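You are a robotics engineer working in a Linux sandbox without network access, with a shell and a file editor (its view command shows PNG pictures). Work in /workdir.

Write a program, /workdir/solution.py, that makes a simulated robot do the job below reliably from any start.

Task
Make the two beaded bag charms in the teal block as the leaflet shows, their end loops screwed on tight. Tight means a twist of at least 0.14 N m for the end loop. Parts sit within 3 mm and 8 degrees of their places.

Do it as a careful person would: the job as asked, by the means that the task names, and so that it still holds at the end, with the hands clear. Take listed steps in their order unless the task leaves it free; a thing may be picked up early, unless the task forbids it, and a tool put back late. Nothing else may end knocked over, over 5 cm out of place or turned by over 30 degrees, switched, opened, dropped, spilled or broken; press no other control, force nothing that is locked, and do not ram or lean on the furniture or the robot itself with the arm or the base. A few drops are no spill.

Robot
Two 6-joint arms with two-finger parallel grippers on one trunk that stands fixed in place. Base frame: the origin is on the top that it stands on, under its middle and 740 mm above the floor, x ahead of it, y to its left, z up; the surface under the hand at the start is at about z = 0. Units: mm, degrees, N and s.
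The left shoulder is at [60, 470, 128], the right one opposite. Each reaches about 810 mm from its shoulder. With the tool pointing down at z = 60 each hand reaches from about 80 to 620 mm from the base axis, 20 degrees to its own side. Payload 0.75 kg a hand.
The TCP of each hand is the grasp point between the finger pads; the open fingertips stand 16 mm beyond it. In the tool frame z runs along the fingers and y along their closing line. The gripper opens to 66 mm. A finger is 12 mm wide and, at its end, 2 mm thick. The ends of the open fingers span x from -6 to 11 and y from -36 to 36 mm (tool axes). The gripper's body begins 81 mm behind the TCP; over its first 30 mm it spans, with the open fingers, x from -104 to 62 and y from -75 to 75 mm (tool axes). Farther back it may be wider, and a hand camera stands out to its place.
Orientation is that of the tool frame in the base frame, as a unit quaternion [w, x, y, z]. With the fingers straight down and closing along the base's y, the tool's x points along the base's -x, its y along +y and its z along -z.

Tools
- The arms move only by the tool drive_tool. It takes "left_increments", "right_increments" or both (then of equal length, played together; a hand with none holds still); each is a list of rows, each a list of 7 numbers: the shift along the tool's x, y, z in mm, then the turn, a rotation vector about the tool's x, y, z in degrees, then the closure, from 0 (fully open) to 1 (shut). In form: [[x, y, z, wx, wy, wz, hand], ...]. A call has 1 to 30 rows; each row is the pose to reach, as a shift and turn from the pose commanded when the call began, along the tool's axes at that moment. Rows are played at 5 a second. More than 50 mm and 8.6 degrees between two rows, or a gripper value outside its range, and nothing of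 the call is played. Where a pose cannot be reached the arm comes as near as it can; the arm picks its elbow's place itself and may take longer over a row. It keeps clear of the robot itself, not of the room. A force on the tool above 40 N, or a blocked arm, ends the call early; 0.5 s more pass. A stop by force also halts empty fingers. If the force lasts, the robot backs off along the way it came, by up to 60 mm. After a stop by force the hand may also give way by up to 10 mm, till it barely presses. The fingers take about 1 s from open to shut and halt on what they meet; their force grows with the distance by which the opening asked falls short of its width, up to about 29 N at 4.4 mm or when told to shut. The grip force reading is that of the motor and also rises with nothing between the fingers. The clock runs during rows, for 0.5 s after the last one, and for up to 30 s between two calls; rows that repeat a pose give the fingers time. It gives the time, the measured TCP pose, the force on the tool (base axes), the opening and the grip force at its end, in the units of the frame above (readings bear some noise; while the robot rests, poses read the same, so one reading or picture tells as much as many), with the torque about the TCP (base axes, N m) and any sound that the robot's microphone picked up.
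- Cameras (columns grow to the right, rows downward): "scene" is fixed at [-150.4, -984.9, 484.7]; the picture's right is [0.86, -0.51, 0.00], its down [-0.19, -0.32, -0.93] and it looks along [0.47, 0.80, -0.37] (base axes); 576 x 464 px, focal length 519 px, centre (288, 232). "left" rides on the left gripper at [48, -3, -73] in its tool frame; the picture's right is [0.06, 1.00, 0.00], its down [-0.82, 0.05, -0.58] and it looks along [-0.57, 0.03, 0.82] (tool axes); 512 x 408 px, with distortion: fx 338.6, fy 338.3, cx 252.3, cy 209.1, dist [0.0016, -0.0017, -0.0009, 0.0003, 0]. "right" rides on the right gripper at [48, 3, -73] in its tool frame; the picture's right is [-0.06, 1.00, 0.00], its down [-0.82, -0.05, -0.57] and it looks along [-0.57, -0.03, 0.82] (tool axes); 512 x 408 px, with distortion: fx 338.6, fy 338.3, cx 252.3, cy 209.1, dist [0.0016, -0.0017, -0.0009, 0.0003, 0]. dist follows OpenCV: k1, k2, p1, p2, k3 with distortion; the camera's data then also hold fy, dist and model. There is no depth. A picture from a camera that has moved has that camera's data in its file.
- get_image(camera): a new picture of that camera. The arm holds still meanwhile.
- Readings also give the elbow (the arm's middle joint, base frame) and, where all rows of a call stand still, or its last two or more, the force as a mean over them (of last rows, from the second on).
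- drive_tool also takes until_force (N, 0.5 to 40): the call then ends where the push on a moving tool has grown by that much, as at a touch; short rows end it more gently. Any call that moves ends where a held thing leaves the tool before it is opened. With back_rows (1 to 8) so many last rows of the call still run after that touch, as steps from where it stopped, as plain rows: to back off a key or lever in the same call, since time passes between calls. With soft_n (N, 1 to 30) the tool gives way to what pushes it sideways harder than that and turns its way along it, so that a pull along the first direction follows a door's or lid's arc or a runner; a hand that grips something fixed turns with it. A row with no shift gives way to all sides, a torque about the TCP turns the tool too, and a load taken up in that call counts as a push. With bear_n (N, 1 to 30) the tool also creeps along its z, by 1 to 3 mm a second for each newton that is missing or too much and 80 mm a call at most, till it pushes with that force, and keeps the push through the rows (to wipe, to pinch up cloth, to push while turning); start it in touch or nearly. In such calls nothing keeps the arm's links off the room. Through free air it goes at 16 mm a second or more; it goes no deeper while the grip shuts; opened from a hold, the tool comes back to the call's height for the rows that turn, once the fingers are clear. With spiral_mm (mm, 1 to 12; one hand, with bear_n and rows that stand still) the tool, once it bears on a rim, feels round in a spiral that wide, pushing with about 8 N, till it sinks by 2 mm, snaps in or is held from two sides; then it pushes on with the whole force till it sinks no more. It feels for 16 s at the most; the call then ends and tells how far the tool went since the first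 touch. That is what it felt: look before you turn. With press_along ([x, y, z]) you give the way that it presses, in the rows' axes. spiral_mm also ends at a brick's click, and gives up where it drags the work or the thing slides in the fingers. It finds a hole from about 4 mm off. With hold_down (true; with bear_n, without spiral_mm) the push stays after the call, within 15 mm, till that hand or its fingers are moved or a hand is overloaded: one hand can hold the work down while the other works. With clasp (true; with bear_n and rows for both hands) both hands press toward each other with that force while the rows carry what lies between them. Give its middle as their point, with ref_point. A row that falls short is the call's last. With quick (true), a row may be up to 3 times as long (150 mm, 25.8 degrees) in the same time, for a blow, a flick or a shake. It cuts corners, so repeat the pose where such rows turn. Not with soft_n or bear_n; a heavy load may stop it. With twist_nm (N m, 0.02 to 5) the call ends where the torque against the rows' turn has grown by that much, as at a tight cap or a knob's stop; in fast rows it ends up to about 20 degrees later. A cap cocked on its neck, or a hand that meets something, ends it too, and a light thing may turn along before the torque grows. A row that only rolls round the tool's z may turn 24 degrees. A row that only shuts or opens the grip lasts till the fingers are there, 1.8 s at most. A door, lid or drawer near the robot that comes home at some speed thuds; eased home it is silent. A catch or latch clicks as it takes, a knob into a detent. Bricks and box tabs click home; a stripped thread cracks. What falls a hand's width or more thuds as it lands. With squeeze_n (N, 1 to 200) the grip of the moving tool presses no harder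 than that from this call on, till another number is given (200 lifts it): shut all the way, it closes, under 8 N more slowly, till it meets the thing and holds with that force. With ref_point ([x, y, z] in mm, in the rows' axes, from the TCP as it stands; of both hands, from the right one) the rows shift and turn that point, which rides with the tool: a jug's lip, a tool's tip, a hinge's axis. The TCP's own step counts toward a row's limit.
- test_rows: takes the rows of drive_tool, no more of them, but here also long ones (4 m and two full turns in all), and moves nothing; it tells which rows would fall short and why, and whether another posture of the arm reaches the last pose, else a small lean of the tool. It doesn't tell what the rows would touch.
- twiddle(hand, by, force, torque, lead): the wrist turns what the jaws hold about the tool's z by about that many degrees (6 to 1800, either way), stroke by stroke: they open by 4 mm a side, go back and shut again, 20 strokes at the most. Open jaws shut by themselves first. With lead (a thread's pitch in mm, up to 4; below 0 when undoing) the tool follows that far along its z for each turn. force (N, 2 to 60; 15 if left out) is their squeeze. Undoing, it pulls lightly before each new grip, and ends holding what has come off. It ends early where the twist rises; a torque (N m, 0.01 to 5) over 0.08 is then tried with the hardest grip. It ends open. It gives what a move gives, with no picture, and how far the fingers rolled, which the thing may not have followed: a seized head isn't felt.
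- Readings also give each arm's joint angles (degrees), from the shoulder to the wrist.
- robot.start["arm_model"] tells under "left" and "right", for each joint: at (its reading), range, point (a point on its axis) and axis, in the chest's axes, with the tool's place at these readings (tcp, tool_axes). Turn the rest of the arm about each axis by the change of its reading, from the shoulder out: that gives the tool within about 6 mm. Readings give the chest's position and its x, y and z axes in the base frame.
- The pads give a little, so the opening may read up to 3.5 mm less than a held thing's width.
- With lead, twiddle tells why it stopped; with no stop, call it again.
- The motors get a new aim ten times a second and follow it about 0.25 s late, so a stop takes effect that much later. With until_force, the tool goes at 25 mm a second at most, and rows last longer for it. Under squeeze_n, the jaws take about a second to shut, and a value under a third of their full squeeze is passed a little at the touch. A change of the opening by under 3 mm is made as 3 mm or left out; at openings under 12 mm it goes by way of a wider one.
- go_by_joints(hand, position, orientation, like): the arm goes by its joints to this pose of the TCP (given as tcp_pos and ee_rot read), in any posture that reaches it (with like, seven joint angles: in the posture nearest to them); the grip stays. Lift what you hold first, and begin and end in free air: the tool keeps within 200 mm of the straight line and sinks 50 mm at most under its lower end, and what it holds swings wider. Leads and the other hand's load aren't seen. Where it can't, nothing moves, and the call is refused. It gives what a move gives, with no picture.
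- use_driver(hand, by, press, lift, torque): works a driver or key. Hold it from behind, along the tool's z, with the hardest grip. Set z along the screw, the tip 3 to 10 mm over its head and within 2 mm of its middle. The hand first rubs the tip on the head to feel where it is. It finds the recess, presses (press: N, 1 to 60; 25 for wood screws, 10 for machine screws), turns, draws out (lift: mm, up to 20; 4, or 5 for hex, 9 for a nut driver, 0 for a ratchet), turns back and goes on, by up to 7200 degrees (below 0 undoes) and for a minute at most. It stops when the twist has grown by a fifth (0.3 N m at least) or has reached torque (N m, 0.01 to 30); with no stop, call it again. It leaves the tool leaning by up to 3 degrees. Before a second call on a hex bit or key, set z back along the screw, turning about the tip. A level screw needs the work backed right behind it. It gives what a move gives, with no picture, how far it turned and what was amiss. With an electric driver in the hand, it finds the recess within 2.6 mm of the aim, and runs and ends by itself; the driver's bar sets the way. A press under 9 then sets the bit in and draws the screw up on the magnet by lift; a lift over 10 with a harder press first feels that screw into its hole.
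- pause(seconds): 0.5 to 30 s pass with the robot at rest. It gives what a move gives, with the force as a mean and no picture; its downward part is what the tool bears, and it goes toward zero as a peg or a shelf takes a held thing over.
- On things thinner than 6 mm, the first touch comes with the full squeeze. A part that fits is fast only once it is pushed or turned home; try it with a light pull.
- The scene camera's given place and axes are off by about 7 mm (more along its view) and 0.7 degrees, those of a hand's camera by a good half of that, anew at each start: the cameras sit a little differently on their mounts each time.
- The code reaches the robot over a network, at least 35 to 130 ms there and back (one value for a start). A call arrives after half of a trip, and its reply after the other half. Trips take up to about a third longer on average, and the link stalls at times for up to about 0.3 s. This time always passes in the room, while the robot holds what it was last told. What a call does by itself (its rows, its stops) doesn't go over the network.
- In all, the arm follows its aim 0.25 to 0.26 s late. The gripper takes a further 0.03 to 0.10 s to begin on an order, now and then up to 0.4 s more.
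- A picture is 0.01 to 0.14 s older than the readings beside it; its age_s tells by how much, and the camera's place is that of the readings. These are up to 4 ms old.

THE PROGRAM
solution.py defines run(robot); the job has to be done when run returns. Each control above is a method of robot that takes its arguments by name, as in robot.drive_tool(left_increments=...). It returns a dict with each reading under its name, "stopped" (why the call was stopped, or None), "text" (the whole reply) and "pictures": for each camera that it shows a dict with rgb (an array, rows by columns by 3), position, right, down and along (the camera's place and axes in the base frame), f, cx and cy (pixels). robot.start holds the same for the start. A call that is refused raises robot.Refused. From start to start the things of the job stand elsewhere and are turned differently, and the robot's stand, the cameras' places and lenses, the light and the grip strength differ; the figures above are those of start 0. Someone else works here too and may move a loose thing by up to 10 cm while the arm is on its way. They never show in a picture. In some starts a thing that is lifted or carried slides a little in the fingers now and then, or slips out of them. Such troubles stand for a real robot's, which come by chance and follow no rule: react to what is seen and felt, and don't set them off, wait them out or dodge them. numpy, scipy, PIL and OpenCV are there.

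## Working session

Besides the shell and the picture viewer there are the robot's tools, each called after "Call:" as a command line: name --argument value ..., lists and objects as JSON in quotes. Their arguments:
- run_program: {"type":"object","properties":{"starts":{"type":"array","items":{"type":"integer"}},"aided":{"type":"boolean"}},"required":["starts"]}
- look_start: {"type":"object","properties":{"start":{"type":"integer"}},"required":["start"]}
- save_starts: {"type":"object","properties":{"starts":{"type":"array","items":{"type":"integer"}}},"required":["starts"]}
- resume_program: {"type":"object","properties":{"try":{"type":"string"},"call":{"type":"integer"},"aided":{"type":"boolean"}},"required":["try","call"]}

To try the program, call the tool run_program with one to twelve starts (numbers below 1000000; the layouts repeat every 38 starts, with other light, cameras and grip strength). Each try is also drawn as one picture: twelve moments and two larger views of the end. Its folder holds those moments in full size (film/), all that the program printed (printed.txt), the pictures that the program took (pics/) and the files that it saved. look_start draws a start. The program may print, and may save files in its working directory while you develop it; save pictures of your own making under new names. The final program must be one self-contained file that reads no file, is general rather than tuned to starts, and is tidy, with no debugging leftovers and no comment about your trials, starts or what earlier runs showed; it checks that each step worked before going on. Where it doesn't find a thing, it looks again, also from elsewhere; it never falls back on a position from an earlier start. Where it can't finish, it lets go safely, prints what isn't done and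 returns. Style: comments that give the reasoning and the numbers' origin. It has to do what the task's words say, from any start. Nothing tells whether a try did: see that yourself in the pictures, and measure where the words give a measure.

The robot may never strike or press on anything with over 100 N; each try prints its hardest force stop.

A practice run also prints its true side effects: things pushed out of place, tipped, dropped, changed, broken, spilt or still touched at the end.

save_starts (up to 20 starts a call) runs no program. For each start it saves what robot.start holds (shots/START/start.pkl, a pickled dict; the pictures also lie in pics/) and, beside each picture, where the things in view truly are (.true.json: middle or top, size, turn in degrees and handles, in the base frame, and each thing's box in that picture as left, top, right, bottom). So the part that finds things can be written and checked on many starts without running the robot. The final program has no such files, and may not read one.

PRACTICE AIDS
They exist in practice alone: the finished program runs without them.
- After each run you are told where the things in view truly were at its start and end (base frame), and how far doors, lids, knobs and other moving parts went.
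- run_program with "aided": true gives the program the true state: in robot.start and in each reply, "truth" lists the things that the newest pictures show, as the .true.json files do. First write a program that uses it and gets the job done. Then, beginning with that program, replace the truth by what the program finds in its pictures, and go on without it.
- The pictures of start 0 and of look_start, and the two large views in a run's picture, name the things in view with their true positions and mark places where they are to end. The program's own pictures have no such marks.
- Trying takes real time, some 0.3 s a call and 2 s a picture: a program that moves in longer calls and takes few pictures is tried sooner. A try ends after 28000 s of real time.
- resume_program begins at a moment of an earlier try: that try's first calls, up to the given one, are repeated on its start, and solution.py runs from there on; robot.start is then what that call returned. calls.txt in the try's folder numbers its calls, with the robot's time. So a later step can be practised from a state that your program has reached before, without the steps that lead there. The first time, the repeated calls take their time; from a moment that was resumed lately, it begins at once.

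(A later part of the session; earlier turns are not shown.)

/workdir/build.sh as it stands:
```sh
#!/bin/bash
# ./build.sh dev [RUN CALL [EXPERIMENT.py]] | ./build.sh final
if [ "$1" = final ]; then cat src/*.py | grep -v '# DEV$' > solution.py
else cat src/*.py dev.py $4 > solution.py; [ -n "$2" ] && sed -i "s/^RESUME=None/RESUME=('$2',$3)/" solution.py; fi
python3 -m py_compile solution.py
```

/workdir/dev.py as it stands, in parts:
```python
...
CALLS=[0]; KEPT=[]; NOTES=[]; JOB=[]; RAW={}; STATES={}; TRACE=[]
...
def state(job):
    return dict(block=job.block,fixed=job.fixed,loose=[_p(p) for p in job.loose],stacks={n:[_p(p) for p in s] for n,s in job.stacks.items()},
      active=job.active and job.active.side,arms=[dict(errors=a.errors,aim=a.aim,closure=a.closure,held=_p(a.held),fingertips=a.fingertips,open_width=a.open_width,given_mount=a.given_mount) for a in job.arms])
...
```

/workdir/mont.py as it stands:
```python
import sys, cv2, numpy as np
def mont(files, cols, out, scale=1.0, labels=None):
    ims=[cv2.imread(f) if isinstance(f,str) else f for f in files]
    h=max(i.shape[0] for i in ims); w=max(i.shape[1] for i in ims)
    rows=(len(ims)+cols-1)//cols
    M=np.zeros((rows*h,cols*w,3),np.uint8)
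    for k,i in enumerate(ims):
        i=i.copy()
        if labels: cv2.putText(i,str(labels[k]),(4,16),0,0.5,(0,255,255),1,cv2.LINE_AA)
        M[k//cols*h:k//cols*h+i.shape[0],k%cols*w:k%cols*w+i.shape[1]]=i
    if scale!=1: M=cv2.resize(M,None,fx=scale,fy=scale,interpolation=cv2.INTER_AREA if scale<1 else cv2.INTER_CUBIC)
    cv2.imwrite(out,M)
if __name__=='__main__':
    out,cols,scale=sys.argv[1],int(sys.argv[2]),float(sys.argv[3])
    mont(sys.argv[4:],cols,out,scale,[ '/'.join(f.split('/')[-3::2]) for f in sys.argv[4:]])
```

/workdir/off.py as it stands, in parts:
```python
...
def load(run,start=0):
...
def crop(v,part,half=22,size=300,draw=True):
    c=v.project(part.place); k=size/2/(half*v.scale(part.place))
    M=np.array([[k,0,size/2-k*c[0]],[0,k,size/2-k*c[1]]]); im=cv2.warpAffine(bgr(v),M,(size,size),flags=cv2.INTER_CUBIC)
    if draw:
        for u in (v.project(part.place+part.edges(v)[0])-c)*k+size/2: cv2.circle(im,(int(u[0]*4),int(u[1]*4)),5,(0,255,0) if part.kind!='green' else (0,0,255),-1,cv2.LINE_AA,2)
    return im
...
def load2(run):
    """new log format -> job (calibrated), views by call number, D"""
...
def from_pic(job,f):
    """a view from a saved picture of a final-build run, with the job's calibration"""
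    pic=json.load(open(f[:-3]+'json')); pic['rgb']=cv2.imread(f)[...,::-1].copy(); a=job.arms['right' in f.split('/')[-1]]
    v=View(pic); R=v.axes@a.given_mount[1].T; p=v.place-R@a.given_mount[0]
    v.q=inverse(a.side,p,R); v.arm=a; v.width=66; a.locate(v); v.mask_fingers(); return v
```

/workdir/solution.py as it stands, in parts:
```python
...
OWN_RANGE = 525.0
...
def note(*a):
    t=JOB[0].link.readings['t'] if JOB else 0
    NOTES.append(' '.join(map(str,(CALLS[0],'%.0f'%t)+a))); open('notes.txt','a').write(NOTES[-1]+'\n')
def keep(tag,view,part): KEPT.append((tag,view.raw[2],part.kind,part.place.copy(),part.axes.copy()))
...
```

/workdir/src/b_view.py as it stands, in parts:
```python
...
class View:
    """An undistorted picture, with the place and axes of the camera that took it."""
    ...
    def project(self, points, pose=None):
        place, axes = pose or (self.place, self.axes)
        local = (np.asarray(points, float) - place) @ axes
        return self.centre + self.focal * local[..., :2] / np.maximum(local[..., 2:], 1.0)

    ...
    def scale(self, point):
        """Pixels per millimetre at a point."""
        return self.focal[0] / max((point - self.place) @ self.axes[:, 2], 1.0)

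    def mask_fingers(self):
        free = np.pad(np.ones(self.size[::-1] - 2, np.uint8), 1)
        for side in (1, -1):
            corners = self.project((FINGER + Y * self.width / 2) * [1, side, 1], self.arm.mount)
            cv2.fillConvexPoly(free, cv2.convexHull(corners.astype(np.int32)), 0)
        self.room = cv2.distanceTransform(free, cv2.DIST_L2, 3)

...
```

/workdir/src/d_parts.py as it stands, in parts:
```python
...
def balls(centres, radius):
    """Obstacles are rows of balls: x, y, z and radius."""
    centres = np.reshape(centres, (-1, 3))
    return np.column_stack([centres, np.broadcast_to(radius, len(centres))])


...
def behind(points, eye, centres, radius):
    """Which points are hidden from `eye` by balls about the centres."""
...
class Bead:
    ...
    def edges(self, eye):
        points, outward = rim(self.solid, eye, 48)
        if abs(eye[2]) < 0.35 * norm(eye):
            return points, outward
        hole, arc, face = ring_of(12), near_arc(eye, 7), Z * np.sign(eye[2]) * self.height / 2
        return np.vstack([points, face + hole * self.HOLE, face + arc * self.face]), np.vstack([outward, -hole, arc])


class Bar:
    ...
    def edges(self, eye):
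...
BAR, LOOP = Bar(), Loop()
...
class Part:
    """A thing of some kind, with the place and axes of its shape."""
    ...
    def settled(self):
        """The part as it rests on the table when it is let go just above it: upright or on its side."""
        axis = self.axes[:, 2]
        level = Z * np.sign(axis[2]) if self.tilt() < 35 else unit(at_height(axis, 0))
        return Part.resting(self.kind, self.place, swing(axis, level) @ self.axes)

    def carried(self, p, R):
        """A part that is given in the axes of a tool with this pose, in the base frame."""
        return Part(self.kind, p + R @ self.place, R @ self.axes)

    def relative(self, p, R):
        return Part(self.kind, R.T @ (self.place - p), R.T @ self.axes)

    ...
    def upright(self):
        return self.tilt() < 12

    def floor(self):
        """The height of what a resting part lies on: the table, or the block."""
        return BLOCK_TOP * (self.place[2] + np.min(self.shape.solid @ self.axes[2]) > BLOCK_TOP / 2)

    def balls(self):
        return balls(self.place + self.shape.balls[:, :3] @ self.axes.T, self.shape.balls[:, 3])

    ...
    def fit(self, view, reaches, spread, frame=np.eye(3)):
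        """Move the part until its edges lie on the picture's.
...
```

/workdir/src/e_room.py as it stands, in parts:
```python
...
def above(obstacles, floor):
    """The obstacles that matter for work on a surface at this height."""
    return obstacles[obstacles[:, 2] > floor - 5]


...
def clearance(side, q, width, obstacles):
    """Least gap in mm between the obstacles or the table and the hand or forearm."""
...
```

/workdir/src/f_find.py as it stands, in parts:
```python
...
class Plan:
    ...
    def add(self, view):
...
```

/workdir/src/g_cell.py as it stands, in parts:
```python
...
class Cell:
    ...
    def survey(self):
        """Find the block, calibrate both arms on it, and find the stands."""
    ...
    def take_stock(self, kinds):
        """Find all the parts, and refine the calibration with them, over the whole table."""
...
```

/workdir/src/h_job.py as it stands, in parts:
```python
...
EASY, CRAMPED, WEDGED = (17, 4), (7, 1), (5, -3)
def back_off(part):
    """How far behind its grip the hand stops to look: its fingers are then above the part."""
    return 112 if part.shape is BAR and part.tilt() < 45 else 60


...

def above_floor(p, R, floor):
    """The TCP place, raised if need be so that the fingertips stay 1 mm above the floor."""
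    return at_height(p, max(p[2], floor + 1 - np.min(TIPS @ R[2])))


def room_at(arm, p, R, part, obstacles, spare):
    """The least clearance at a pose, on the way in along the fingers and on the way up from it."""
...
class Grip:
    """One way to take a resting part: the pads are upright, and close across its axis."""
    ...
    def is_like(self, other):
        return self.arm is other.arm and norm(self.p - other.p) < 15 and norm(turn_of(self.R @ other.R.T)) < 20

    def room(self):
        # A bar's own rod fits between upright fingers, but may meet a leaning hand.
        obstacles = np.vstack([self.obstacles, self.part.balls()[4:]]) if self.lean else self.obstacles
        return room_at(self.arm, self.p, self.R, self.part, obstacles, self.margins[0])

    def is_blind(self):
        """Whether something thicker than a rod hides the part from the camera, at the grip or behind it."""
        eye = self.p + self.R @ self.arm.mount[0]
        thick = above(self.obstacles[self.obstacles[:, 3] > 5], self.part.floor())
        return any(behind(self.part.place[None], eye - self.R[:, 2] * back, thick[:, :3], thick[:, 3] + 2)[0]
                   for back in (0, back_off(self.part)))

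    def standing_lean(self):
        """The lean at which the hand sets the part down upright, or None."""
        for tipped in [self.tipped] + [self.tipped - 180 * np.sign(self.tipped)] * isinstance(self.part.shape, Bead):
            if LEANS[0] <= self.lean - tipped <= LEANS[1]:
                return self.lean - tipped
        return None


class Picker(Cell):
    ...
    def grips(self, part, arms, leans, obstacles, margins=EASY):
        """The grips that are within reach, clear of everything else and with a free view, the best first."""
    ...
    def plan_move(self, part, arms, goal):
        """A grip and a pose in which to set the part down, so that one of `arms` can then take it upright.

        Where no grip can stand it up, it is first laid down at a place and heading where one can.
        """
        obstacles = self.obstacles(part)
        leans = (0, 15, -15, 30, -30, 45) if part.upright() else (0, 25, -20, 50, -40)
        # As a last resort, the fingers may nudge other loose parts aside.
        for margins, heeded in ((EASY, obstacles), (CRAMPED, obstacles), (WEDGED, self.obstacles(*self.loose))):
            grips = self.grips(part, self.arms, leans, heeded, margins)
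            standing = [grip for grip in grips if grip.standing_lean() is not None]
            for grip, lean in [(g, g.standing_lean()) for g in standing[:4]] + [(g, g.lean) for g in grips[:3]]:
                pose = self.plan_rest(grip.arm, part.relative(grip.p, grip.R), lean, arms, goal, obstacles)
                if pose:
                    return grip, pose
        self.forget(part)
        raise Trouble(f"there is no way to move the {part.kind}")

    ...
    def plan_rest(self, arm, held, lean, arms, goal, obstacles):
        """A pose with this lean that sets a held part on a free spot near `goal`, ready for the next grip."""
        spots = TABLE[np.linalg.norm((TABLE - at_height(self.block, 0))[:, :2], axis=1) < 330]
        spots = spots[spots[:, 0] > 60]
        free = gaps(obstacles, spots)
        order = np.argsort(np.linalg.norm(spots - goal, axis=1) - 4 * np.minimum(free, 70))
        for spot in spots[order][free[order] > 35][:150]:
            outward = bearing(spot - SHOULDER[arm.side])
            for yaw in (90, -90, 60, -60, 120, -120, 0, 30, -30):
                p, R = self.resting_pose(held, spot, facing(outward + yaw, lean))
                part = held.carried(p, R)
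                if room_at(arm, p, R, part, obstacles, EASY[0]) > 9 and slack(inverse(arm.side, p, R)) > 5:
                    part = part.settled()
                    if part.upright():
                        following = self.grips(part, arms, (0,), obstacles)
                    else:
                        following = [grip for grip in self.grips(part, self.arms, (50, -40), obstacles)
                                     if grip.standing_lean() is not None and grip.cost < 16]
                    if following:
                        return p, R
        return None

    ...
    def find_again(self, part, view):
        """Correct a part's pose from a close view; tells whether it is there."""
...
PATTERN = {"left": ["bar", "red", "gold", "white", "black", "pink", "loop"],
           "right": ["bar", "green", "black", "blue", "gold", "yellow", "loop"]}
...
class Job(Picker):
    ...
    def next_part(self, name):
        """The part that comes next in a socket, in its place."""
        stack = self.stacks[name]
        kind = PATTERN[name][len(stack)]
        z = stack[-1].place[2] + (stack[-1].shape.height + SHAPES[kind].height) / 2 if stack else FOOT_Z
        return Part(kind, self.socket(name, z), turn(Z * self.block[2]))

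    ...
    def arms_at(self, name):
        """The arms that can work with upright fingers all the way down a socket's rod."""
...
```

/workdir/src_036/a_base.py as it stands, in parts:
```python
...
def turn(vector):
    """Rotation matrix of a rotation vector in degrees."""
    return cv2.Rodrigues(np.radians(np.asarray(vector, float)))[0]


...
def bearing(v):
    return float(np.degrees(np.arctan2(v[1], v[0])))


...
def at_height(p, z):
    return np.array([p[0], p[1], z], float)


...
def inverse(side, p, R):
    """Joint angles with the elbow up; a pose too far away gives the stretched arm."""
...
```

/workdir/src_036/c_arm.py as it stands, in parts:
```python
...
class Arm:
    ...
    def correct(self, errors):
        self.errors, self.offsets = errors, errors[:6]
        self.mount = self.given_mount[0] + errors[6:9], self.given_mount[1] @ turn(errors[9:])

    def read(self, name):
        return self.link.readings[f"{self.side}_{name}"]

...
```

View /workdir/runs/042_start12/film.png

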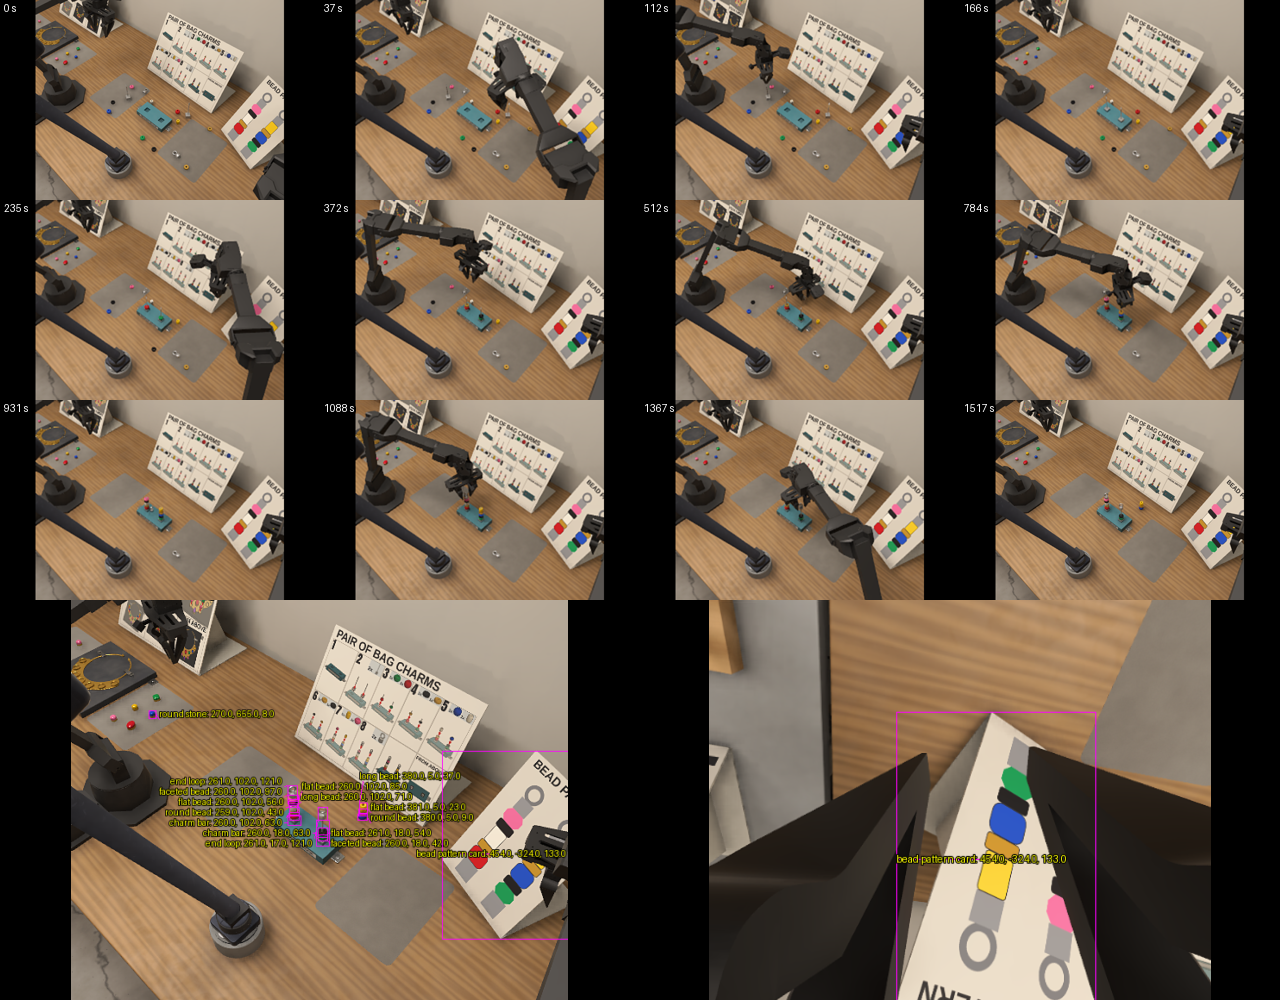

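```bash
cd /workdir && python3 - <<'E'
p='src/h_job.py'; s=open(p).read()
old=s[s.index('    def room(self):'):s.index('    def standing_lean(self):')]
new='''    def room(self):
        # A bar's own rod fits between upright fingers, but may meet a leaning hand.
        obstacles = np.vstack([self.obstacles, self.part.balls()[4:]]) if self.lean else self.obstacles
        room = room_at(self.arm, self.p, self.R, self.part, obstacles, self.margins[0])
        if room <= WEDGED[1]:
            return room
        # Anything thicker than a rod that comes between the fingers would be carried off with the part.
        shut = clearance(self.arm.side, inverse(self.arm.side, self.p, self.R), 0, self.thick_things())
        return room if shut > WEDGED[1] else shut

    def thick_things(self):
        return above(self.obstacles[self.obstacles[:, 3] > 5], self.part.floor())

    def is_blind(self):
        """Whether something thicker than a rod hides the part from the camera, at the grip or behind it."""
        eye, thick = self.p + self.R @ self.arm.mount[0], self.thick_things()
        return any(behind(self.part.place[None], eye - self.R[:, 2] * back, thick[:, :3], thick[:, 3] + 2)[0]
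                   for back in (0, back_off(self.part)))

'''
s=s.replace(old,new); open(p,'w').write(s)
E
cat > z22.py <<'E'
from off import *
import off
off.note=lambda *a:None
job,V,D=load2('042_start12'); S=D['states'][735]
job.fixed=S['fixed']; job.loose=[]; job.stacks={n:[Part(*p) for p in s] for n,s in S['stacks'].items()}
for xy,side,yaw,lean in (([250.2,39.1],1,279,-15),([250.4,39.3],0,290,0),([265.1,80.9],1,115,15)):
  part=Part('loop',[*xy,30],turn(Z*20)); job.loose=[part]
  print(Grip(job.arms[side],part,yaw,lean,WEDGED,job.obstacles(part)).room(),end=' ')
  try: g,rest=job.plan_move(part,job.arms,at_height(job.block,24)); print(xy,g.lean,g.margins,g.yaw,g.room())
  except Trouble as e: print(xy,e)
# does the veto change any first choice on the ordinary way?
n=ch=0
for run in sorted(glob.glob('runs/03[0-3]*'))[::2]:
    job,V,D=load2(run[5:]); S=D['states'][min(D['states'])]
    job.fixed=S['fixed']; job.loose=[Part(*p) for p in S['loose']]
    for part in job.loose:
        leans=(0,) if part.upright() else (50,-40,0)
        a=job.grips(part,job.arms,leans,job.obstacles(part))
        r=Grip.room; Grip.room=lambda self: room_at(self.arm,self.p,self.R,self.part,self.obstacles,self.margins[0])
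        b=job.grips(part,job.arms,leans,job.obstacles(part)); Grip.room=r; n+=1
        if len(a)!=len(b): ch+=1; print(run,part.kind,len(a),len(b),bool(a) and a[0].is_like(b[0]))
print(n,ch)
E
python3 z22.py; grep -h "placed loop" runs/03*/notes.txt runs/04*/notes.txt | awk '{s=$(NF-2); b=$(NF-1); gsub(/[][]/,"",b); if (s>22) printf "%d ", b}' | tr ' ' '\n' | sort -n | tr '\n' ' '
```

```text
-13.092438211765662 [250.2, 39.1] there is no way to move the loop
-13.479973649814177 [250.4, 39.3] there is no way to move the loop
-5.3615531966051435 [265.1, 80.9] -30 (5, -3) 335.0 -2.311596958208952
168 0
-65 -25 -21 -20 -19 -19 -19 -18 -18 -17 -16 -16 -16 -14 -14 -13 -13 -12 -11 -11 -11 -11 -10 -9 -8 -7 -6 6 7 7 8 8 8 10 10 10 11 12 12 13 13 13 14 14 14 14 15 15 16 16 17 17 18 19 23 26 
```

```bash
cd /workdir && cp -r src src_042 && ./build.sh final && cp solution.py final_043.py && grep -c "note(\|keep(\|DEV" solution.py; awk 'length>122' solution.py | wc -l; python3 -m pyflakes solution.py 2>/dev/null; wc -l solution.py
```

```text
0
0
1997 solution.py
```

Call:
run_program --starts '[241,242,243,244,245,267]'

```text
start 241: the program ran to its end; ended at 890 s after 573 calls; force stops 0; side effects: none; picture: runs/043_start241/film.png
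truly, at the start (base frame, mm): charm bar middle [296.0, 83.0, 49.0], turned -123.0 degrees; round bead middle [131.0, 4.0, 9.0], turned -132.0 degrees; flat bead middle [380.0, -98.0, 5.0], turned -69.0 degrees; long bead middle [336.0, 188.0, 10.0], turned 0.0 degrees; flat bead middle [267.0, -142.0, 5.0], turned -138.0 degrees; faceted bead middle [349.0, 147.0, 8.0], turned 154.0 degrees; charm bar middle [261.0, -205.0, 49.0], turned -83.0 degrees; faceted bead middle [323.0, -152.0, 8.0], turned 60.0 degrees; flat bead middle [345.0, -39.0, 5.0], turned 65.0 degrees; round bead middle [346.0, 25.0, 9.0], turned -58.0 degrees; flat bead middle [300.0, -47.0, 5.0], turned -42.0 degrees; long bead middle [122.0, -92.0, 10.0], turned 115.0 degrees; end loop middle [276.0, 192.0, 8.0], turned 63.0 degrees; end loop middle [221.0, -254.0, 8.0], turned -105.0 degrees; leaflet middle [514.0, -40.0, 133.0], turned -90.0 degrees; bead pattern card middle [441.0, -477.0, 133.0], turned -80.0 degrees
truly, at the end (base frame, mm): charm bar middle [210.0, 2.0, 63.0], turned 178.0 degrees; flat bead middle [210.0, -83.0, 80.0], turned -97.0 degrees; faceted bead middle [210.0, 2.0, 97.0], turned 126.0 degrees; charm bar middle [210.0, -82.0, 63.0], turned -92.0 degrees; flat bead middle [210.0, 2.0, 56.0], turned -56.0 degrees; end loop middle [211.0, 2.0, 121.0], turned -25.0 degrees; end loop middle [210.0, -83.0, 121.0], turned -91.0 degrees; bead pattern card middle [441.0, -477.0, 133.0], turned -80.0 degrees; sign post middle [253.0, -783.0, 103.0], turned 90.0 degrees
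Both charms stand in the block, with their end loops tight.

start 242: the program ran to its end; ended at 904 s after 577 calls; force stops 0; side effects: none; picture: runs/043_start242/film.png
truly, at the start (base frame, mm): charm bar middle [152.0, 170.0, 49.0], turned -118.0 degrees; flat bead middle [222.0, -216.0, 5.0], turned 118.0 degrees; long bead middle [291.0, 377.0, 10.0], turned 73.0 degrees; flat bead middle [357.0, -29.0, 5.0], turned 21.0 degrees; faceted bead middle [346.0, 103.0, 8.0], turned -148.0 degrees; charm bar middle [184.0, -91.0, 49.0], turned -83.0 degrees; faceted bead middle [156.0, -143.0, 8.0], turned 158.0 degrees; flat bead middle [142.0, 46.0, 5.0], turned 92.0 degrees; round bead middle [217.0, 195.0, 9.0], turned 167.0 degrees; flat bead middle [138.0, -96.0, 5.0], turned 80.0 degrees; long bead middle [303.0, -118.0, 10.0], turned -78.0 degrees; end loop middle [224.0, 297.0, 8.0], turned 170.0 degrees; end loop middle [88.0, -268.0, 8.0], turned 67.0 degrees; bead pattern card middle [466.0, -340.0, 133.0], turned -106.0 degrees; display plan card middle [479.0, -780.0, 133.0], turned -90.0 degrees; round stone middle [220.0, 655.0, 8.0], turned -90.0 degrees
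truly, at the end (base frame, mm): charm bar middle [210.0, 102.0, 63.0], turned -92.0 degrees; round bead middle [209.0, 102.0, 43.0], turned 171.0 degrees; flat bead middle [210.0, 17.0, 80.0], turned 99.0 degrees; long bead middle [209.0, 102.0, 71.0], turned 24.0 degrees; flat bead middle [210.0, 18.0, 53.0], turned 0.0 degrees; faceted bead middle [209.0, 102.0, 97.0], turned -173.0 degrees; charm bar middle [210.0, 18.0, 63.0], turned -3.0 degrees; faceted bead middle [210.0, 17.0, 41.0], turned 151.0 degrees; flat bead middle [209.0, 102.0, 85.0], turned 108.0 degrees; round bead middle [210.0, 17.0, 67.0], turned 170.0 degrees; flat bead middle [210.0, 102.0, 56.0], turned 86.0 degrees; long bead middle [210.0, 17.0, 95.0], turned 148.0 degrees; end loop middle [211.0, 102.0, 121.0], turned -16.0 degrees; end loop middle [210.0, 17.0, 121.0], turned -98.0 degrees; bead pattern card middle [466.0, -340.0, 133.0], turned -106.0 degrees; round stone middle [220.0, 655.0, 8.0], turned -90.0 degrees
Both charms stand in the block, with their end loops tight.

start 243: the program ran to its end; ended at 922 s after 626 calls; force stops 0; side effects: none; picture: runs/043_start243/film.png
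truly, at the start (base frame, mm): charm bar middle [364.0, 185.0, 49.0], turned -124.0 degrees; round bead middle [320.0, 333.0, 9.0], turned 119.0 degrees; flat bead middle [339.0, -172.0, 5.0], turned 161.0 degrees; long bead middle [333.0, 142.0, 10.0], turned 174.0 degrees; flat bead middle [-22.0, -152.0, 5.0], turned -163.0 degrees; faceted bead middle [315.0, 247.0, 8.0], turned 100.0 degrees; charm bar middle [255.0, -125.0, 49.0], turned -97.0 degrees; faceted bead middle [205.0, -204.0, 8.0], turned -159.0 degrees; flat bead middle [-9.0, 256.0, 5.0], turned 149.0 degrees; round bead middle [151.0, 344.0, 9.0], turned -114.0 degrees; flat bead middle [354.0, 100.0, 5.0], turned 106.0 degrees; long bead middle [302.0, -239.0, 10.0], turned 136.0 degrees; end loop middle [156.0, 294.0, 8.0], turned -177.0 degrees; end loop middle [172.0, -80.0, 8.0], turned -92.0 degrees; bead pattern card middle [374.0, -411.0, 133.0], turned -68.0 degrees; display plan card middle [479.0, -780.0, 133.0], turned -90.0 degrees
truly, at the end (base frame, mm): charm bar middle [210.0, 102.0, 63.0], turned -90.0 degrees; round bead middle [210.0, 102.0, 43.0], turned 83.0 degrees; flat bead middle [210.0, 17.0, 80.0], turned 180.0 degrees; long bead middle [210.0, 101.0, 71.0], turned 156.0 degrees; flat bead middle [210.0, 17.0, 53.0], turned 165.0 degrees; faceted bead middle [210.0, 102.0, 97.0], turned 78.0 degrees; charm bar middle [210.0, 18.0, 63.0], turned -92.0 degrees; faceted bead middle [210.0, 18.0, 41.0], turned -154.0 degrees; flat bead middle [210.0, 102.0, 85.0], turned -176.0 degrees; round bead middle [210.0, 18.0, 67.0], turned 138.0 degrees; flat bead middle [211.0, 102.0, 56.0], turned 96.0 degrees; long bead middle [210.0, 18.0, 95.0], turned 152.0 degrees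; end loop middle [211.0, 101.0, 121.0], turned -45.0 degrees; end loop middle [210.0, 17.0, 121.0], turned -98.0 degrees; bead pattern card middle [404.0, -391.0, 133.0], turned -82.0 degrees; sign post middle [253.0, -683.0, 103.0], turned 90.0 degrees
Both charms stand in the block, with their end loops tight.

start 244: the program ran to its end; ended at 910 s after 599 calls; force stops 0; side effects: none; picture: runs/043_start244/film.png
truly, at the start (base frame, mm): charm bar middle [421.0, -4.0, 49.0], turned -131.0 degrees; round bead middle [221.0, 364.0, 9.0], turned 21.0 degrees; flat bead middle [419.0, -272.0, 5.0], turned -104.0 degrees; long bead middle [323.0, 121.0, 10.0], turned 22.0 degrees; flat bead middle [266.0, -261.0, 5.0], turned -30.0 degrees; faceted bead middle [184.0, -13.0, 8.0], turned -70.0 degrees; charm bar middle [267.0, -198.0, 49.0], turned -44.0 degrees; faceted bead middle [366.0, -277.0, 8.0], turned -36.0 degrees; flat bead middle [383.0, 232.0, 5.0], turned 32.0 degrees; round bead middle [422.0, 81.0, 9.0], turned 62.0 degrees; flat bead middle [382.0, -360.0, 5.0], turned -36.0 degrees; long bead middle [246.0, 4.0, 10.0], turned -98.0 degrees; end loop middle [379.0, 178.0, 8.0], turned -101.0 degrees; end loop middle [307.0, -320.0, 8.0], turned 23.0 degrees; leaflet middle [605.0, -44.0, 133.0], turned -87.0 degrees; bead pattern card middle [614.0, -375.0, 133.0], turned -90.0 degrees
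truly, at the end (base frame, mm): charm bar middle [310.0, 2.0, 63.0], turned -91.0 degrees; round bead middle [311.0, 2.0, 43.0], turned -4.0 degrees; flat bead middle [311.0, 2.0, 56.0], turned -132.0 degrees; long bead middle [310.0, 3.0, 71.0], turned 6.0 degrees; faceted bead middle [310.0, 3.0, 97.0], turned -148.0 degrees; charm bar middle [310.0, -82.0, 63.0], turned -2.0 degrees; faceted bead middle [310.0, -81.0, 41.0], turned -12.0 degrees; flat bead middle [310.0, 3.0, 85.0], turned 6.0 degrees; round bead middle [310.0, -83.0, 67.0], turned 91.0 degrees; flat bead middle [310.0, -82.0, 80.0], turned -48.0 degrees; long bead middle [310.0, -82.0, 95.0], turned 141.0 degrees; end loop middle [309.0, 2.0, 121.0], turned 153.0 degrees; end loop middle [310.0, -83.0, 121.0], turned -93.0 degrees; oval stone middle [255.0, 560.0, 8.0], turned -65.0 degrees; round stone middle [320.0, 555.0, 8.0], turned -90.0 degrees; bead pattern card middle [614.0, -375.0, 133.0], turned -90.0 degrees
Both charms stand in the block, with their end loops tight.

start 245: the program ran to its end; ended at 967 s after 605 calls; force stops 0; side effects: none; picture: runs/043_start245/film.png
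truly, at the start (base frame, mm): charm bar middle [206.0, 129.0, 49.0], turned -85.0 degrees; round bead middle [387.0, 20.0, 9.0], turned -99.0 degrees; long bead middle [348.0, -55.0, 10.0], turned -34.0 degrees; flat bead middle [17.0, -331.0, 5.0], turned 104.0 degrees; faceted bead middle [370.0, 193.0, 8.0], turned -49.0 degrees; charm bar middle [247.0, -164.0, 49.0], turned -82.0 degrees; flat bead middle [161.0, 282.0, 5.0], turned -174.0 degrees; round bead middle [33.0, 85.0, 9.0], turned -94.0 degrees; flat bead middle [365.0, -197.0, 5.0], turned -117.0 degrees; long bead middle [155.0, -249.0, 10.0], turned -138.0 degrees; end loop middle [92.0, -78.0, 8.0], turned -83.0 degrees; end loop middle [345.0, -282.0, 8.0], turned -8.0 degrees; leaflet middle [543.0, -31.0, 133.0], turned -92.0 degrees; bead pattern card middle [518.0, -421.0, 133.0], turned -66.0 degrees
truly, at the end (base frame, mm): charm bar middle [260.0, 2.0, 63.0], turned -92.0 degrees; round bead middle [260.0, 2.0, 43.0], turned -151.0 degrees; flat bead middle [260.0, -82.0, 80.0], turned 91.0 degrees; long bead middle [260.0, 1.0, 71.0], turned -68.0 degrees; flat bead middle [260.0, -82.0, 53.0], turned 129.0 degrees; faceted bead middle [260.0, 1.0, 97.0], turned -37.0 degrees; charm bar middle [260.0, -82.0, 63.0], turned -92.0 degrees; faceted bead middle [260.0, -82.0, 41.0], turned 43.0 degrees; flat bead middle [260.0, 2.0, 85.0], turned 176.0 degrees; round bead middle [260.0, -82.0, 67.0], turned -134.0 degrees; flat bead middle [260.0, 2.0, 56.0], turned -163.0 degrees; end loop middle [261.0, 2.0, 121.0], turned -19.0 degrees; end loop middle [261.0, -83.0, 121.0], turned -50.0 degrees; round stone middle [270.0, 555.0, 8.0], turned -90.0 degrees; oval stone middle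 [205.0, 560.0, 8.0], turned -65.0 degrees; bead pattern card middle [526.0, -411.0, 133.0], turned -72.0 degrees
Both charms stand in the block, with their end loops tight.

start 267: the program ran to its end; ended at 1957 s after 802 calls; force stops 0; side effects: none; picture: runs/043_start267/film.png
truly, at the start (base frame, mm): charm bar middle [387.0, 150.0, 49.0], turned -129.0 degrees; round bead middle [56.0, 160.0, 9.0], turned 23.0 degrees; flat bead middle [292.0, -299.0, 5.0], turned 165.0 degrees; long bead middle [206.0, -79.0, 10.0], turned -110.0 degrees; flat bead middle [197.0, -366.0, 5.0], turned -56.0 degrees; faceted bead middle [181.0, 86.0, 8.0], turned -96.0 degrees; charm bar middle [341.0, -176.0, 49.0], turned -50.0 degrees; flat bead middle [434.0, 320.0, 5.0], turned -95.0 degrees; round bead middle [379.0, 90.0, 9.0], turned 132.0 degrees; flat bead middle [433.0, -236.0, 5.0], turned -40.0 degrees; long bead middle [435.0, -23.0, 10.0], turned -101.0 degrees; end loop middle [244.0, 104.0, 8.0], turned 60.0 degrees; end loop middle [379.0, -293.0, 8.0], turned 149.0 degrees; leaflet middle [568.0, 35.0, 133.0], turned -92.0 degrees; bead pattern card middle [578.0, -460.0, 133.0], turned -109.0 degrees
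truly, at the end (base frame, mm): charm bar middle [310.0, 2.0, 63.0], turned 178.0 degrees; round bead middle [310.0, 2.0, 43.0], turned 41.0 degrees; flat bead middle [311.0, -81.0, 80.0], turned -173.0 degrees; long bead middle [310.0, 2.0, 71.0], turned 136.0 degrees; flat bead middle [311.0, -81.0, 53.0], turned 58.0 degrees; faceted bead middle [310.0, 2.0, 97.0], turned 100.0 degrees; charm bar middle [310.0, -82.0, 63.0], turned 0.0 degrees; faceted bead middle [311.0, -81.0, 42.0], turned -77.0 degrees; flat bead middle [310.0, 2.0, 85.0], turned -178.0 degrees; round bead middle [311.0, -81.0, 67.0], turned 176.0 degrees; flat bead middle [310.0, 1.0, 56.0], turned -57.0 degrees; long bead middle [311.0, -81.0, 95.0], turned -148.0 degrees; end loop middle [309.0, 2.0, 121.0], turned 155.0 degrees; end loop middle [380.0, -294.0, 8.0], turned 149.0 degrees; bead pattern card middle [578.0, -460.0, 133.0], turned -109.0 degrees
Stopped: the loop was not found.
Not done on the right charm: loop.
```

```bash
cd /workdir; awk 'NR>1 && $2-p>12 {printf "%s:%d ", $1, $2-p} {p=$2}' runs/043_start267/calls.txt; echo; cat > z23.py <<'E'
from off import *
import os
P=np.array([379.5,-293.5,8]); ims=[]; L=[]
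for f in sorted(glob.glob('runs/043_start267/pics/*_[lr]*.png'),key=lambda f:int(os.path.basename(f).split('_')[0])):
    pic=json.load(open(f[:-3]+'json')); pic['rgb']=cv2.imread(f)[...,::-1].copy(); v=View(pic)
    u=v.project(P)
    if (P-v.place)@v.axes[:,2]>0 and 0<u[0]<512 and 0<u[1]<408 and v.scale(P)>0.6:
        ims.append(crop(v,Part('loop',P,np.eye(3)),45,190,draw=False)); L.append(os.path.basename(f)[:-4][:5]+' %.1f'%v.scale(P))
print(len(ims)); mont(ims[:48],8,'tmp/k.png',labels=L[:48])
E
python3 z23.py
```

```text
46:17 521:18 532:33 548:26 559:30 575:33 587:27 598:33 615:32 631:19 642:28 659:33 668:12 676:28 687:26 700:12 723:34 743:32 752:18 760:30 772:28 789:34 
87
```

View /workdir/tmp/k.png

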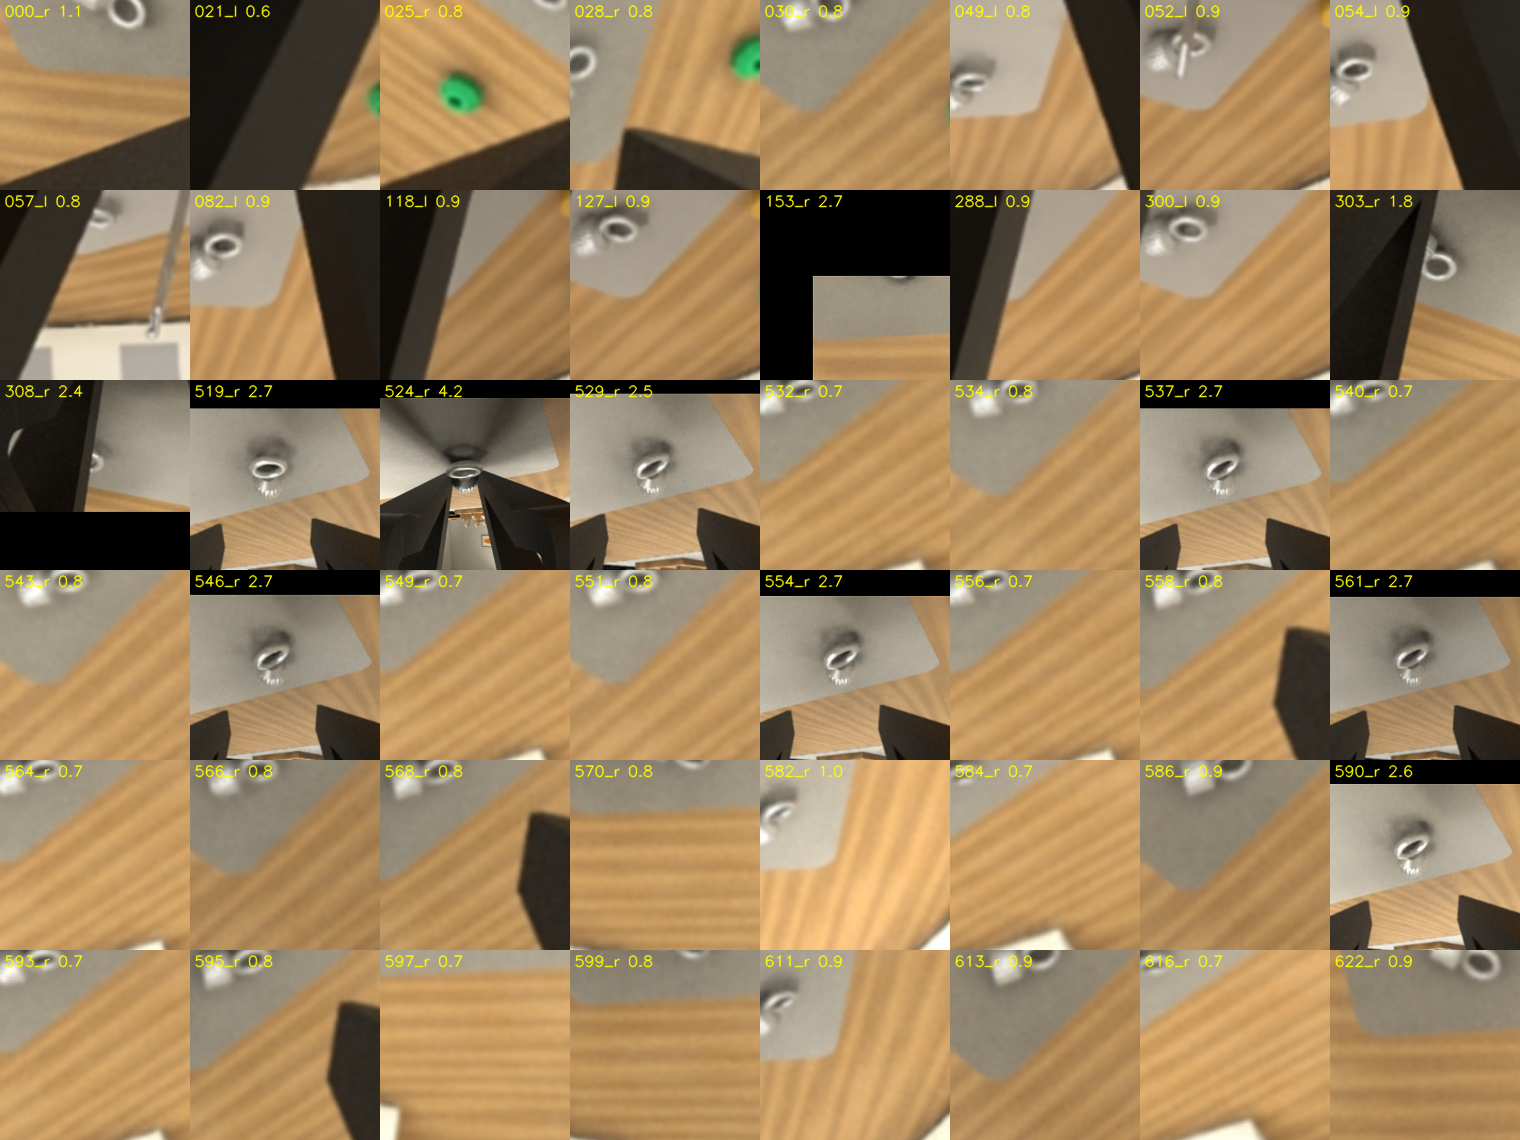

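```bash
cd /workdir && cat > x7.py <<'E'

def experiment(job):
    job.survey(); job.take_stock(PATTERN["left"] + PATTERN["right"]); STATES[CALLS[0]]=state(job)
E
./build.sh dev "" "" x7.py; sed -n 495,520p runs/043_start267/calls.txt | tr '\n' ';'; ls runs/043_start267/pics | grep png | sort -n | awk -F_ '$1>505 && $1<540' | tr '\n' ' '
```

```text
495 742.0 s drive_tool;496 743.4 s drive_tool;497 743.4 s get_image;498 745.6 s drive_tool;499 749.2 s drive_tool;500 749.3 s get_image;501 751.3 s drive_tool;502 751.3 s get_image;503 756.4 s drive_tool;504 757.8 s drive_tool;505 758.0 s get_image;506 763.2 s drive_tool;507 763.2 s get_image;508 765.4 s drive_tool;509 765.4 s get_image;510 769.7 s drive_tool;511 771.1 s drive_tool;512 771.1 s get_image;513 776.1 s drive_tool;514 776.2 s get_image;515 778.1 s drive_tool;516 778.1 s get_image;517 782.5 s drive_tool;518 782.5 s get_image;519 785.2 s drive_tool;520 785.2 s get_image;514_right.png 519_right.png 524_right.png 529_right.png 532_right.png 534_right.png 537_right.png 
```

Call:
run_program --starts '[267]' --aided true

```text
start 267: the program ran to its end; ended at 83 s after 45 calls; force stops 0; side effects: none; picture: runs/044_start267/film.png
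truly, at the start (base frame, mm): charm bar middle [387.0, 150.0, 49.0], turned -129.0 degrees; round bead middle [56.0, 160.0, 9.0], turned 23.0 degrees; flat bead middle [292.0, -299.0, 5.0], turned 165.0 degrees; long bead middle [206.0, -79.0, 10.0], turned -110.0 degrees; flat bead middle [197.0, -366.0, 5.0], turned -56.0 degrees; faceted bead middle [181.0, 86.0, 8.0], turned -96.0 degrees; charm bar middle [341.0, -176.0, 49.0], turned -50.0 degrees; flat bead middle [434.0, 320.0, 5.0], turned -95.0 degrees; round bead middle [379.0, 90.0, 9.0], turned 132.0 degrees; flat bead middle [433.0, -236.0, 5.0], turned -40.0 degrees; long bead middle [435.0, -23.0, 10.0], turned -101.0 degrees; end loop middle [244.0, 104.0, 8.0], turned 60.0 degrees; end loop middle [379.0, -293.0, 8.0], turned 149.0 degrees; leaflet middle [568.0, 35.0, 133.0], turned -92.0 degrees; bead pattern card middle [578.0, -460.0, 133.0], turned -109.0 degrees
truly, at the end (base frame, mm): round bead middle [56.0, 160.0, 9.0], turned 23.0 degrees; flat bead middle [292.0, -299.0, 5.0], turned 165.0 degrees; long bead middle [206.0, -79.0, 10.0], turned -110.0 degrees; flat bead middle [197.0, -366.0, 5.0], turned -56.0 degrees; faceted bead middle [181.0, 86.0, 8.0], turned -96.0 degrees; charm bar middle [341.0, -176.0, 49.0], turned -50.0 degrees; faceted bead middle [474.0, -291.0, 8.0], turned -103.0 degrees; round bead middle [379.0, 90.0, 9.0], turned 132.0 degrees; flat bead middle [433.0, -236.0, 5.0], turned -40.0 degrees; long bead middle [435.0, -23.0, 10.0], turned -101.0 degrees; end loop middle [244.0, 104.0, 8.0], turned 60.0 degrees; end loop middle [379.0, -293.0, 8.0], turned 149.0 degrees; leaflet middle [568.0, 35.0, 133.0], turned -92.0 degrees; bead pattern card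 middle [578.0, -460.0, 133.0], turned -109.0 degrees
done 45
MB 242 troubles: []
```

```bash
cd /workdir && cat > z24.py <<'E'
from off import *
import off
job,V,D=load2('044_start267'); S=D['end']; job.fixed=S['fixed']
L=[Part(*p) for p in S['loose'] if p[0]=='loop' and p[1][1]<0][0]; print(L.place,bearing(L.axes[:,2]))
ims=[]
off.keep=lambda t,v,p: ims.append(crop(v,p,25,300))
pic=lambda n: from_pic(job,f'runs/043_start267/pics/{n}_right.png')
def cp(p): return Part(p.kind,p.place,p.axes)
part=cp(L); v=pic(519); v.width=33; v.mask_fingers(); print(job.find_again(part,v)); first=cp(part)
view=pic(524); view.width=15; view.mask_fingers(); R=view.tool[1]; yaw=bearing(-R[:,0])
seen = Part(part.kind, part.relative(*view.tool).place * [1, 0, 1], R.T @ part.axes).carried(*view.tool); print('guess',seen.relative(*view.tool).place)
print(seen.fit(view, (12, 8, 5, 3, 2), (3, 0.3, 1, 0.3, 0.5, 5), turn(Z * yaw)),seen.relative(*view.tool).place); off.keep('',view,seen)
for n in (529,537,546,554,561,590):
    v=pic(n); v.width=33; v.mask_fingers(); print(job.find_again(cp(first),v))
mont(ims,4,'tmp/k.png')
job.loose=[first]; job.active=job.arms[1]
for g in job.grips(first,job.arms,(0,25,-20,50,-40),job.obstacles(first)): print(g.arm.side,round(g.yaw),g.lean,round(g.cost,1),g.standing_lean())
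E
python3 z24.py; grep -h -A5 "fetch loop .* 50 " runs/03*/notes.txt runs/04*/notes.txt | grep "taken loop" | cut -d' ' -f3- | cut -c1-60 | sed 's/taken loop//' | awk -F']' '{print $1"]"$2"]"}' | paste - - - 
```

```text
[ 377.3  -306.85    8.  ] 60.00000000000001
again loop [ 378.04 -304.06    7.84] [ 0.74  2.79 -0.16] 90 25 0.71 0.07
True
guess [ 3.57  0.   13.44]
0.5614035087719298 [-3.8  -0.01 27.16]
again loop [ 379.83 -304.31    8.04] [ 1.79 -0.26  0.2 ] 90 17 0.52 0.08
False
again loop [ 382.1  -307.84    8.08] [ 4.06 -3.78  0.24] 90 15 0.4 0.08
False
again loop [ 381.89 -308.15    8.02] [ 3.85 -4.09  0.18] 90 14 0.44 0.09
False
again loop [ 381.79 -307.69    8.02] [ 3.75 -3.64  0.19] 90 14 0.41 0.09
False
again loop [ 383.18 -306.07    8.07] [ 5.14 -2.01  0.24] 89 14 0.45 0.09
False
again loop [ 382.91 -306.71    8.02] [ 4.87 -2.65  0.18] 90 13 0.42 0.08
False
right 59 0 5.1 None
right 59 -20 5.9 None
right 239 0 6.5 None
right 239 -20 6.9 None
right 59 25 7.2 None
right 239 25 8.2 None
right 239 -40 9.5 None
right 239 50 12.9 -39.98191153814102
right 59 50 13.6 None
 [ 6.9  0.1 10.6] [ 2.5  0.1 -2.9]	 [ 4.1  0.6 10.5] [ 2.2  0.6 -4.9]	 [ 2.6 -0.4 16.4] [-0.4 -0.4  4.9]
 [-0.9 -0.1 24.5] [-6.  -0.1 11.5]	 [ 1.   0.3 20.1] [-2.4  0.3  8. ]	 [ 5.7 -0.1  7.5] [ 2.1 -0.1 -3.8]
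 [ 3.6 -0.5 17.3] [ 0.1 -0.5  3.7]		
```

View /workdir/tmp/k.png

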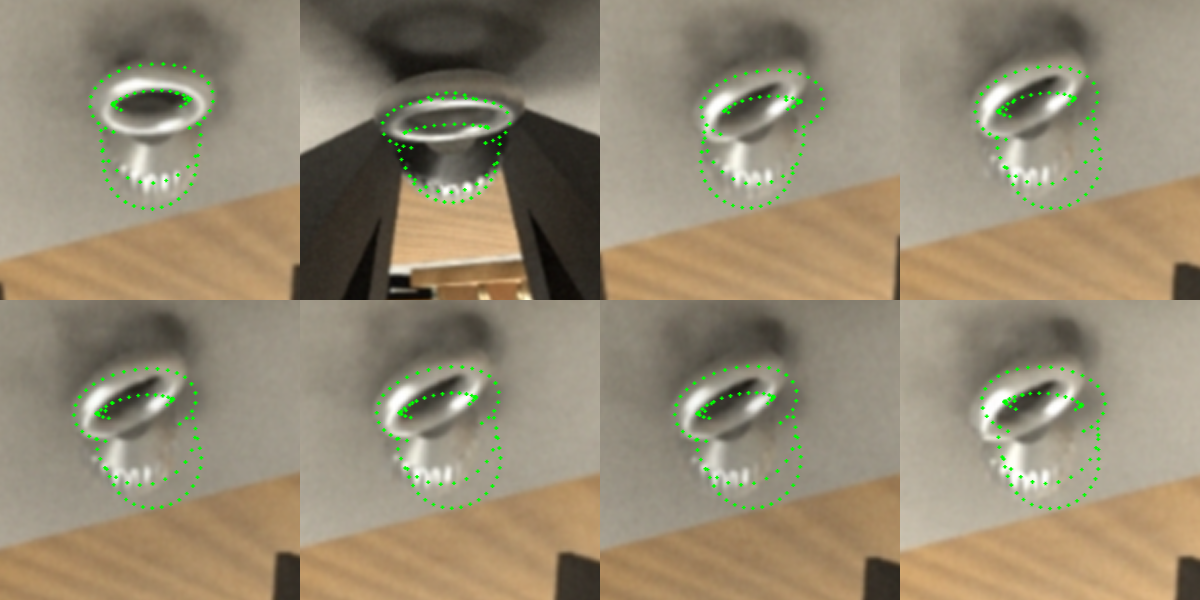

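```bash
cd /workdir && python3 - <<'E'
p='src/h_job.py'; s=open(p).read()
old='''def above_floor(p, R, floor):'''
new='''def steep_leans(part):
    """The leans from which a lying part can be stood up; seen from low down, a loop shows too few edges."""
    return (-40,) if part.shape is LOOP else (50, -40)


def above_floor(p, R, floor):'''
s=s.replace(old,new,1)
old='''if part.upright() else (0, 25, -20, 50, -40)'''
assert old in s; s=s.replace(old,'''if part.upright() else (0, 25, -20, *steep_leans(part))''')
old='''self.grips(part, self.arms, (50, -40), obstacles)'''
assert old in s; s=s.replace(old,'''self.grips(part, self.arms, steep_leans(part), obstacles)''')
old='''            standing = [grip for grip in grips if grip.standing_lean() is not None]
'''
new='''            standing = [grip for grip in grips
                        if grip.standing_lean() is not None and not any(map(grip.is_like, self.failed))]
'''
assert old in s; s=s.replace(old,new)
open(p,'w').write(s)
E
cat > z25.py <<'E'
from off import *
import off
off.note=lambda *a:None
seen=set(); hist={}
for run in sorted(glob.glob('runs/025*')+glob.glob('runs/029*')+glob.glob('runs/03[0-3]*')+glob.glob('runs/039*'))[::-1]:
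    lay=int(run.split('start')[1])%38
    if lay in seen: continue
    try: D=pickle.load(open(run+'/log.pkl','rb'))
    except Exception: continue
    SS=[S for c,S in sorted(D['states'].items()) if len(S['stacks']['left'])==6 and len(S['stacks']['right'])==6]
    if not SS: continue
    seen.add(lay); S=SS[0]
    class Rb: pass
    Rb.start=D['start']; job=Job(Rb); job.block=S['block']
    for a,e in zip(job.arms,D['errors']): a.correct(e)
    job.fixed=S['fixed']; job.loose=[Part(*p) for p in S['loose']]; job.stacks={n:[Part(*p) for p in s] for n,s in S['stacks'].items()}
    out=[]
    for name in PATTERN:
        goal=job.next_part(name).place; arms=job.arms_at(name); chain=[]
        part=max(job.loose,key=lambda p:p.place[1]*(goal[1]-job.block[1]))
        try:
            for i in range(5):
                if part.upright() and job.grips(part,arms,(0,),job.obstacles(part)): job.loose.remove(part); break
                g,(p,R)=job.plan_move(part,arms,goal); job.active=g.arm; chain.append((g.lean,g.margins[0]))
                job.loose.remove(part); part=part.relative(g.p,g.R).carried(p,R).settled(); job.loose.append(part)
        except Trouble as e: chain.append('NO')
        hist.setdefault(str(chain),[]).append(lay)
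print(len(seen)); [print(k,len(v),v[:12]) for k,v in hist.items()]
E
time python3 z25.py
```

```text
34
[(0, 17), (-40, 17)] 29 [1, 1, 37, 36, 28, 34, 34, 33, 30, 30, 20, 20]
[(-40, 17)] 33 [37, 36, 35, 28, 26, 26, 33, 32, 32, 31, 31, 29]
[(-40, 17), (-40, 17)] 1 [35]
[(-20, 17), (-40, 17)] 2 [27, 15]
[(25, 17), (-40, 17)] 3 [17, 15, 11]
real	0m17.284s
user	0m17.027s
sys	0m0.380s
```

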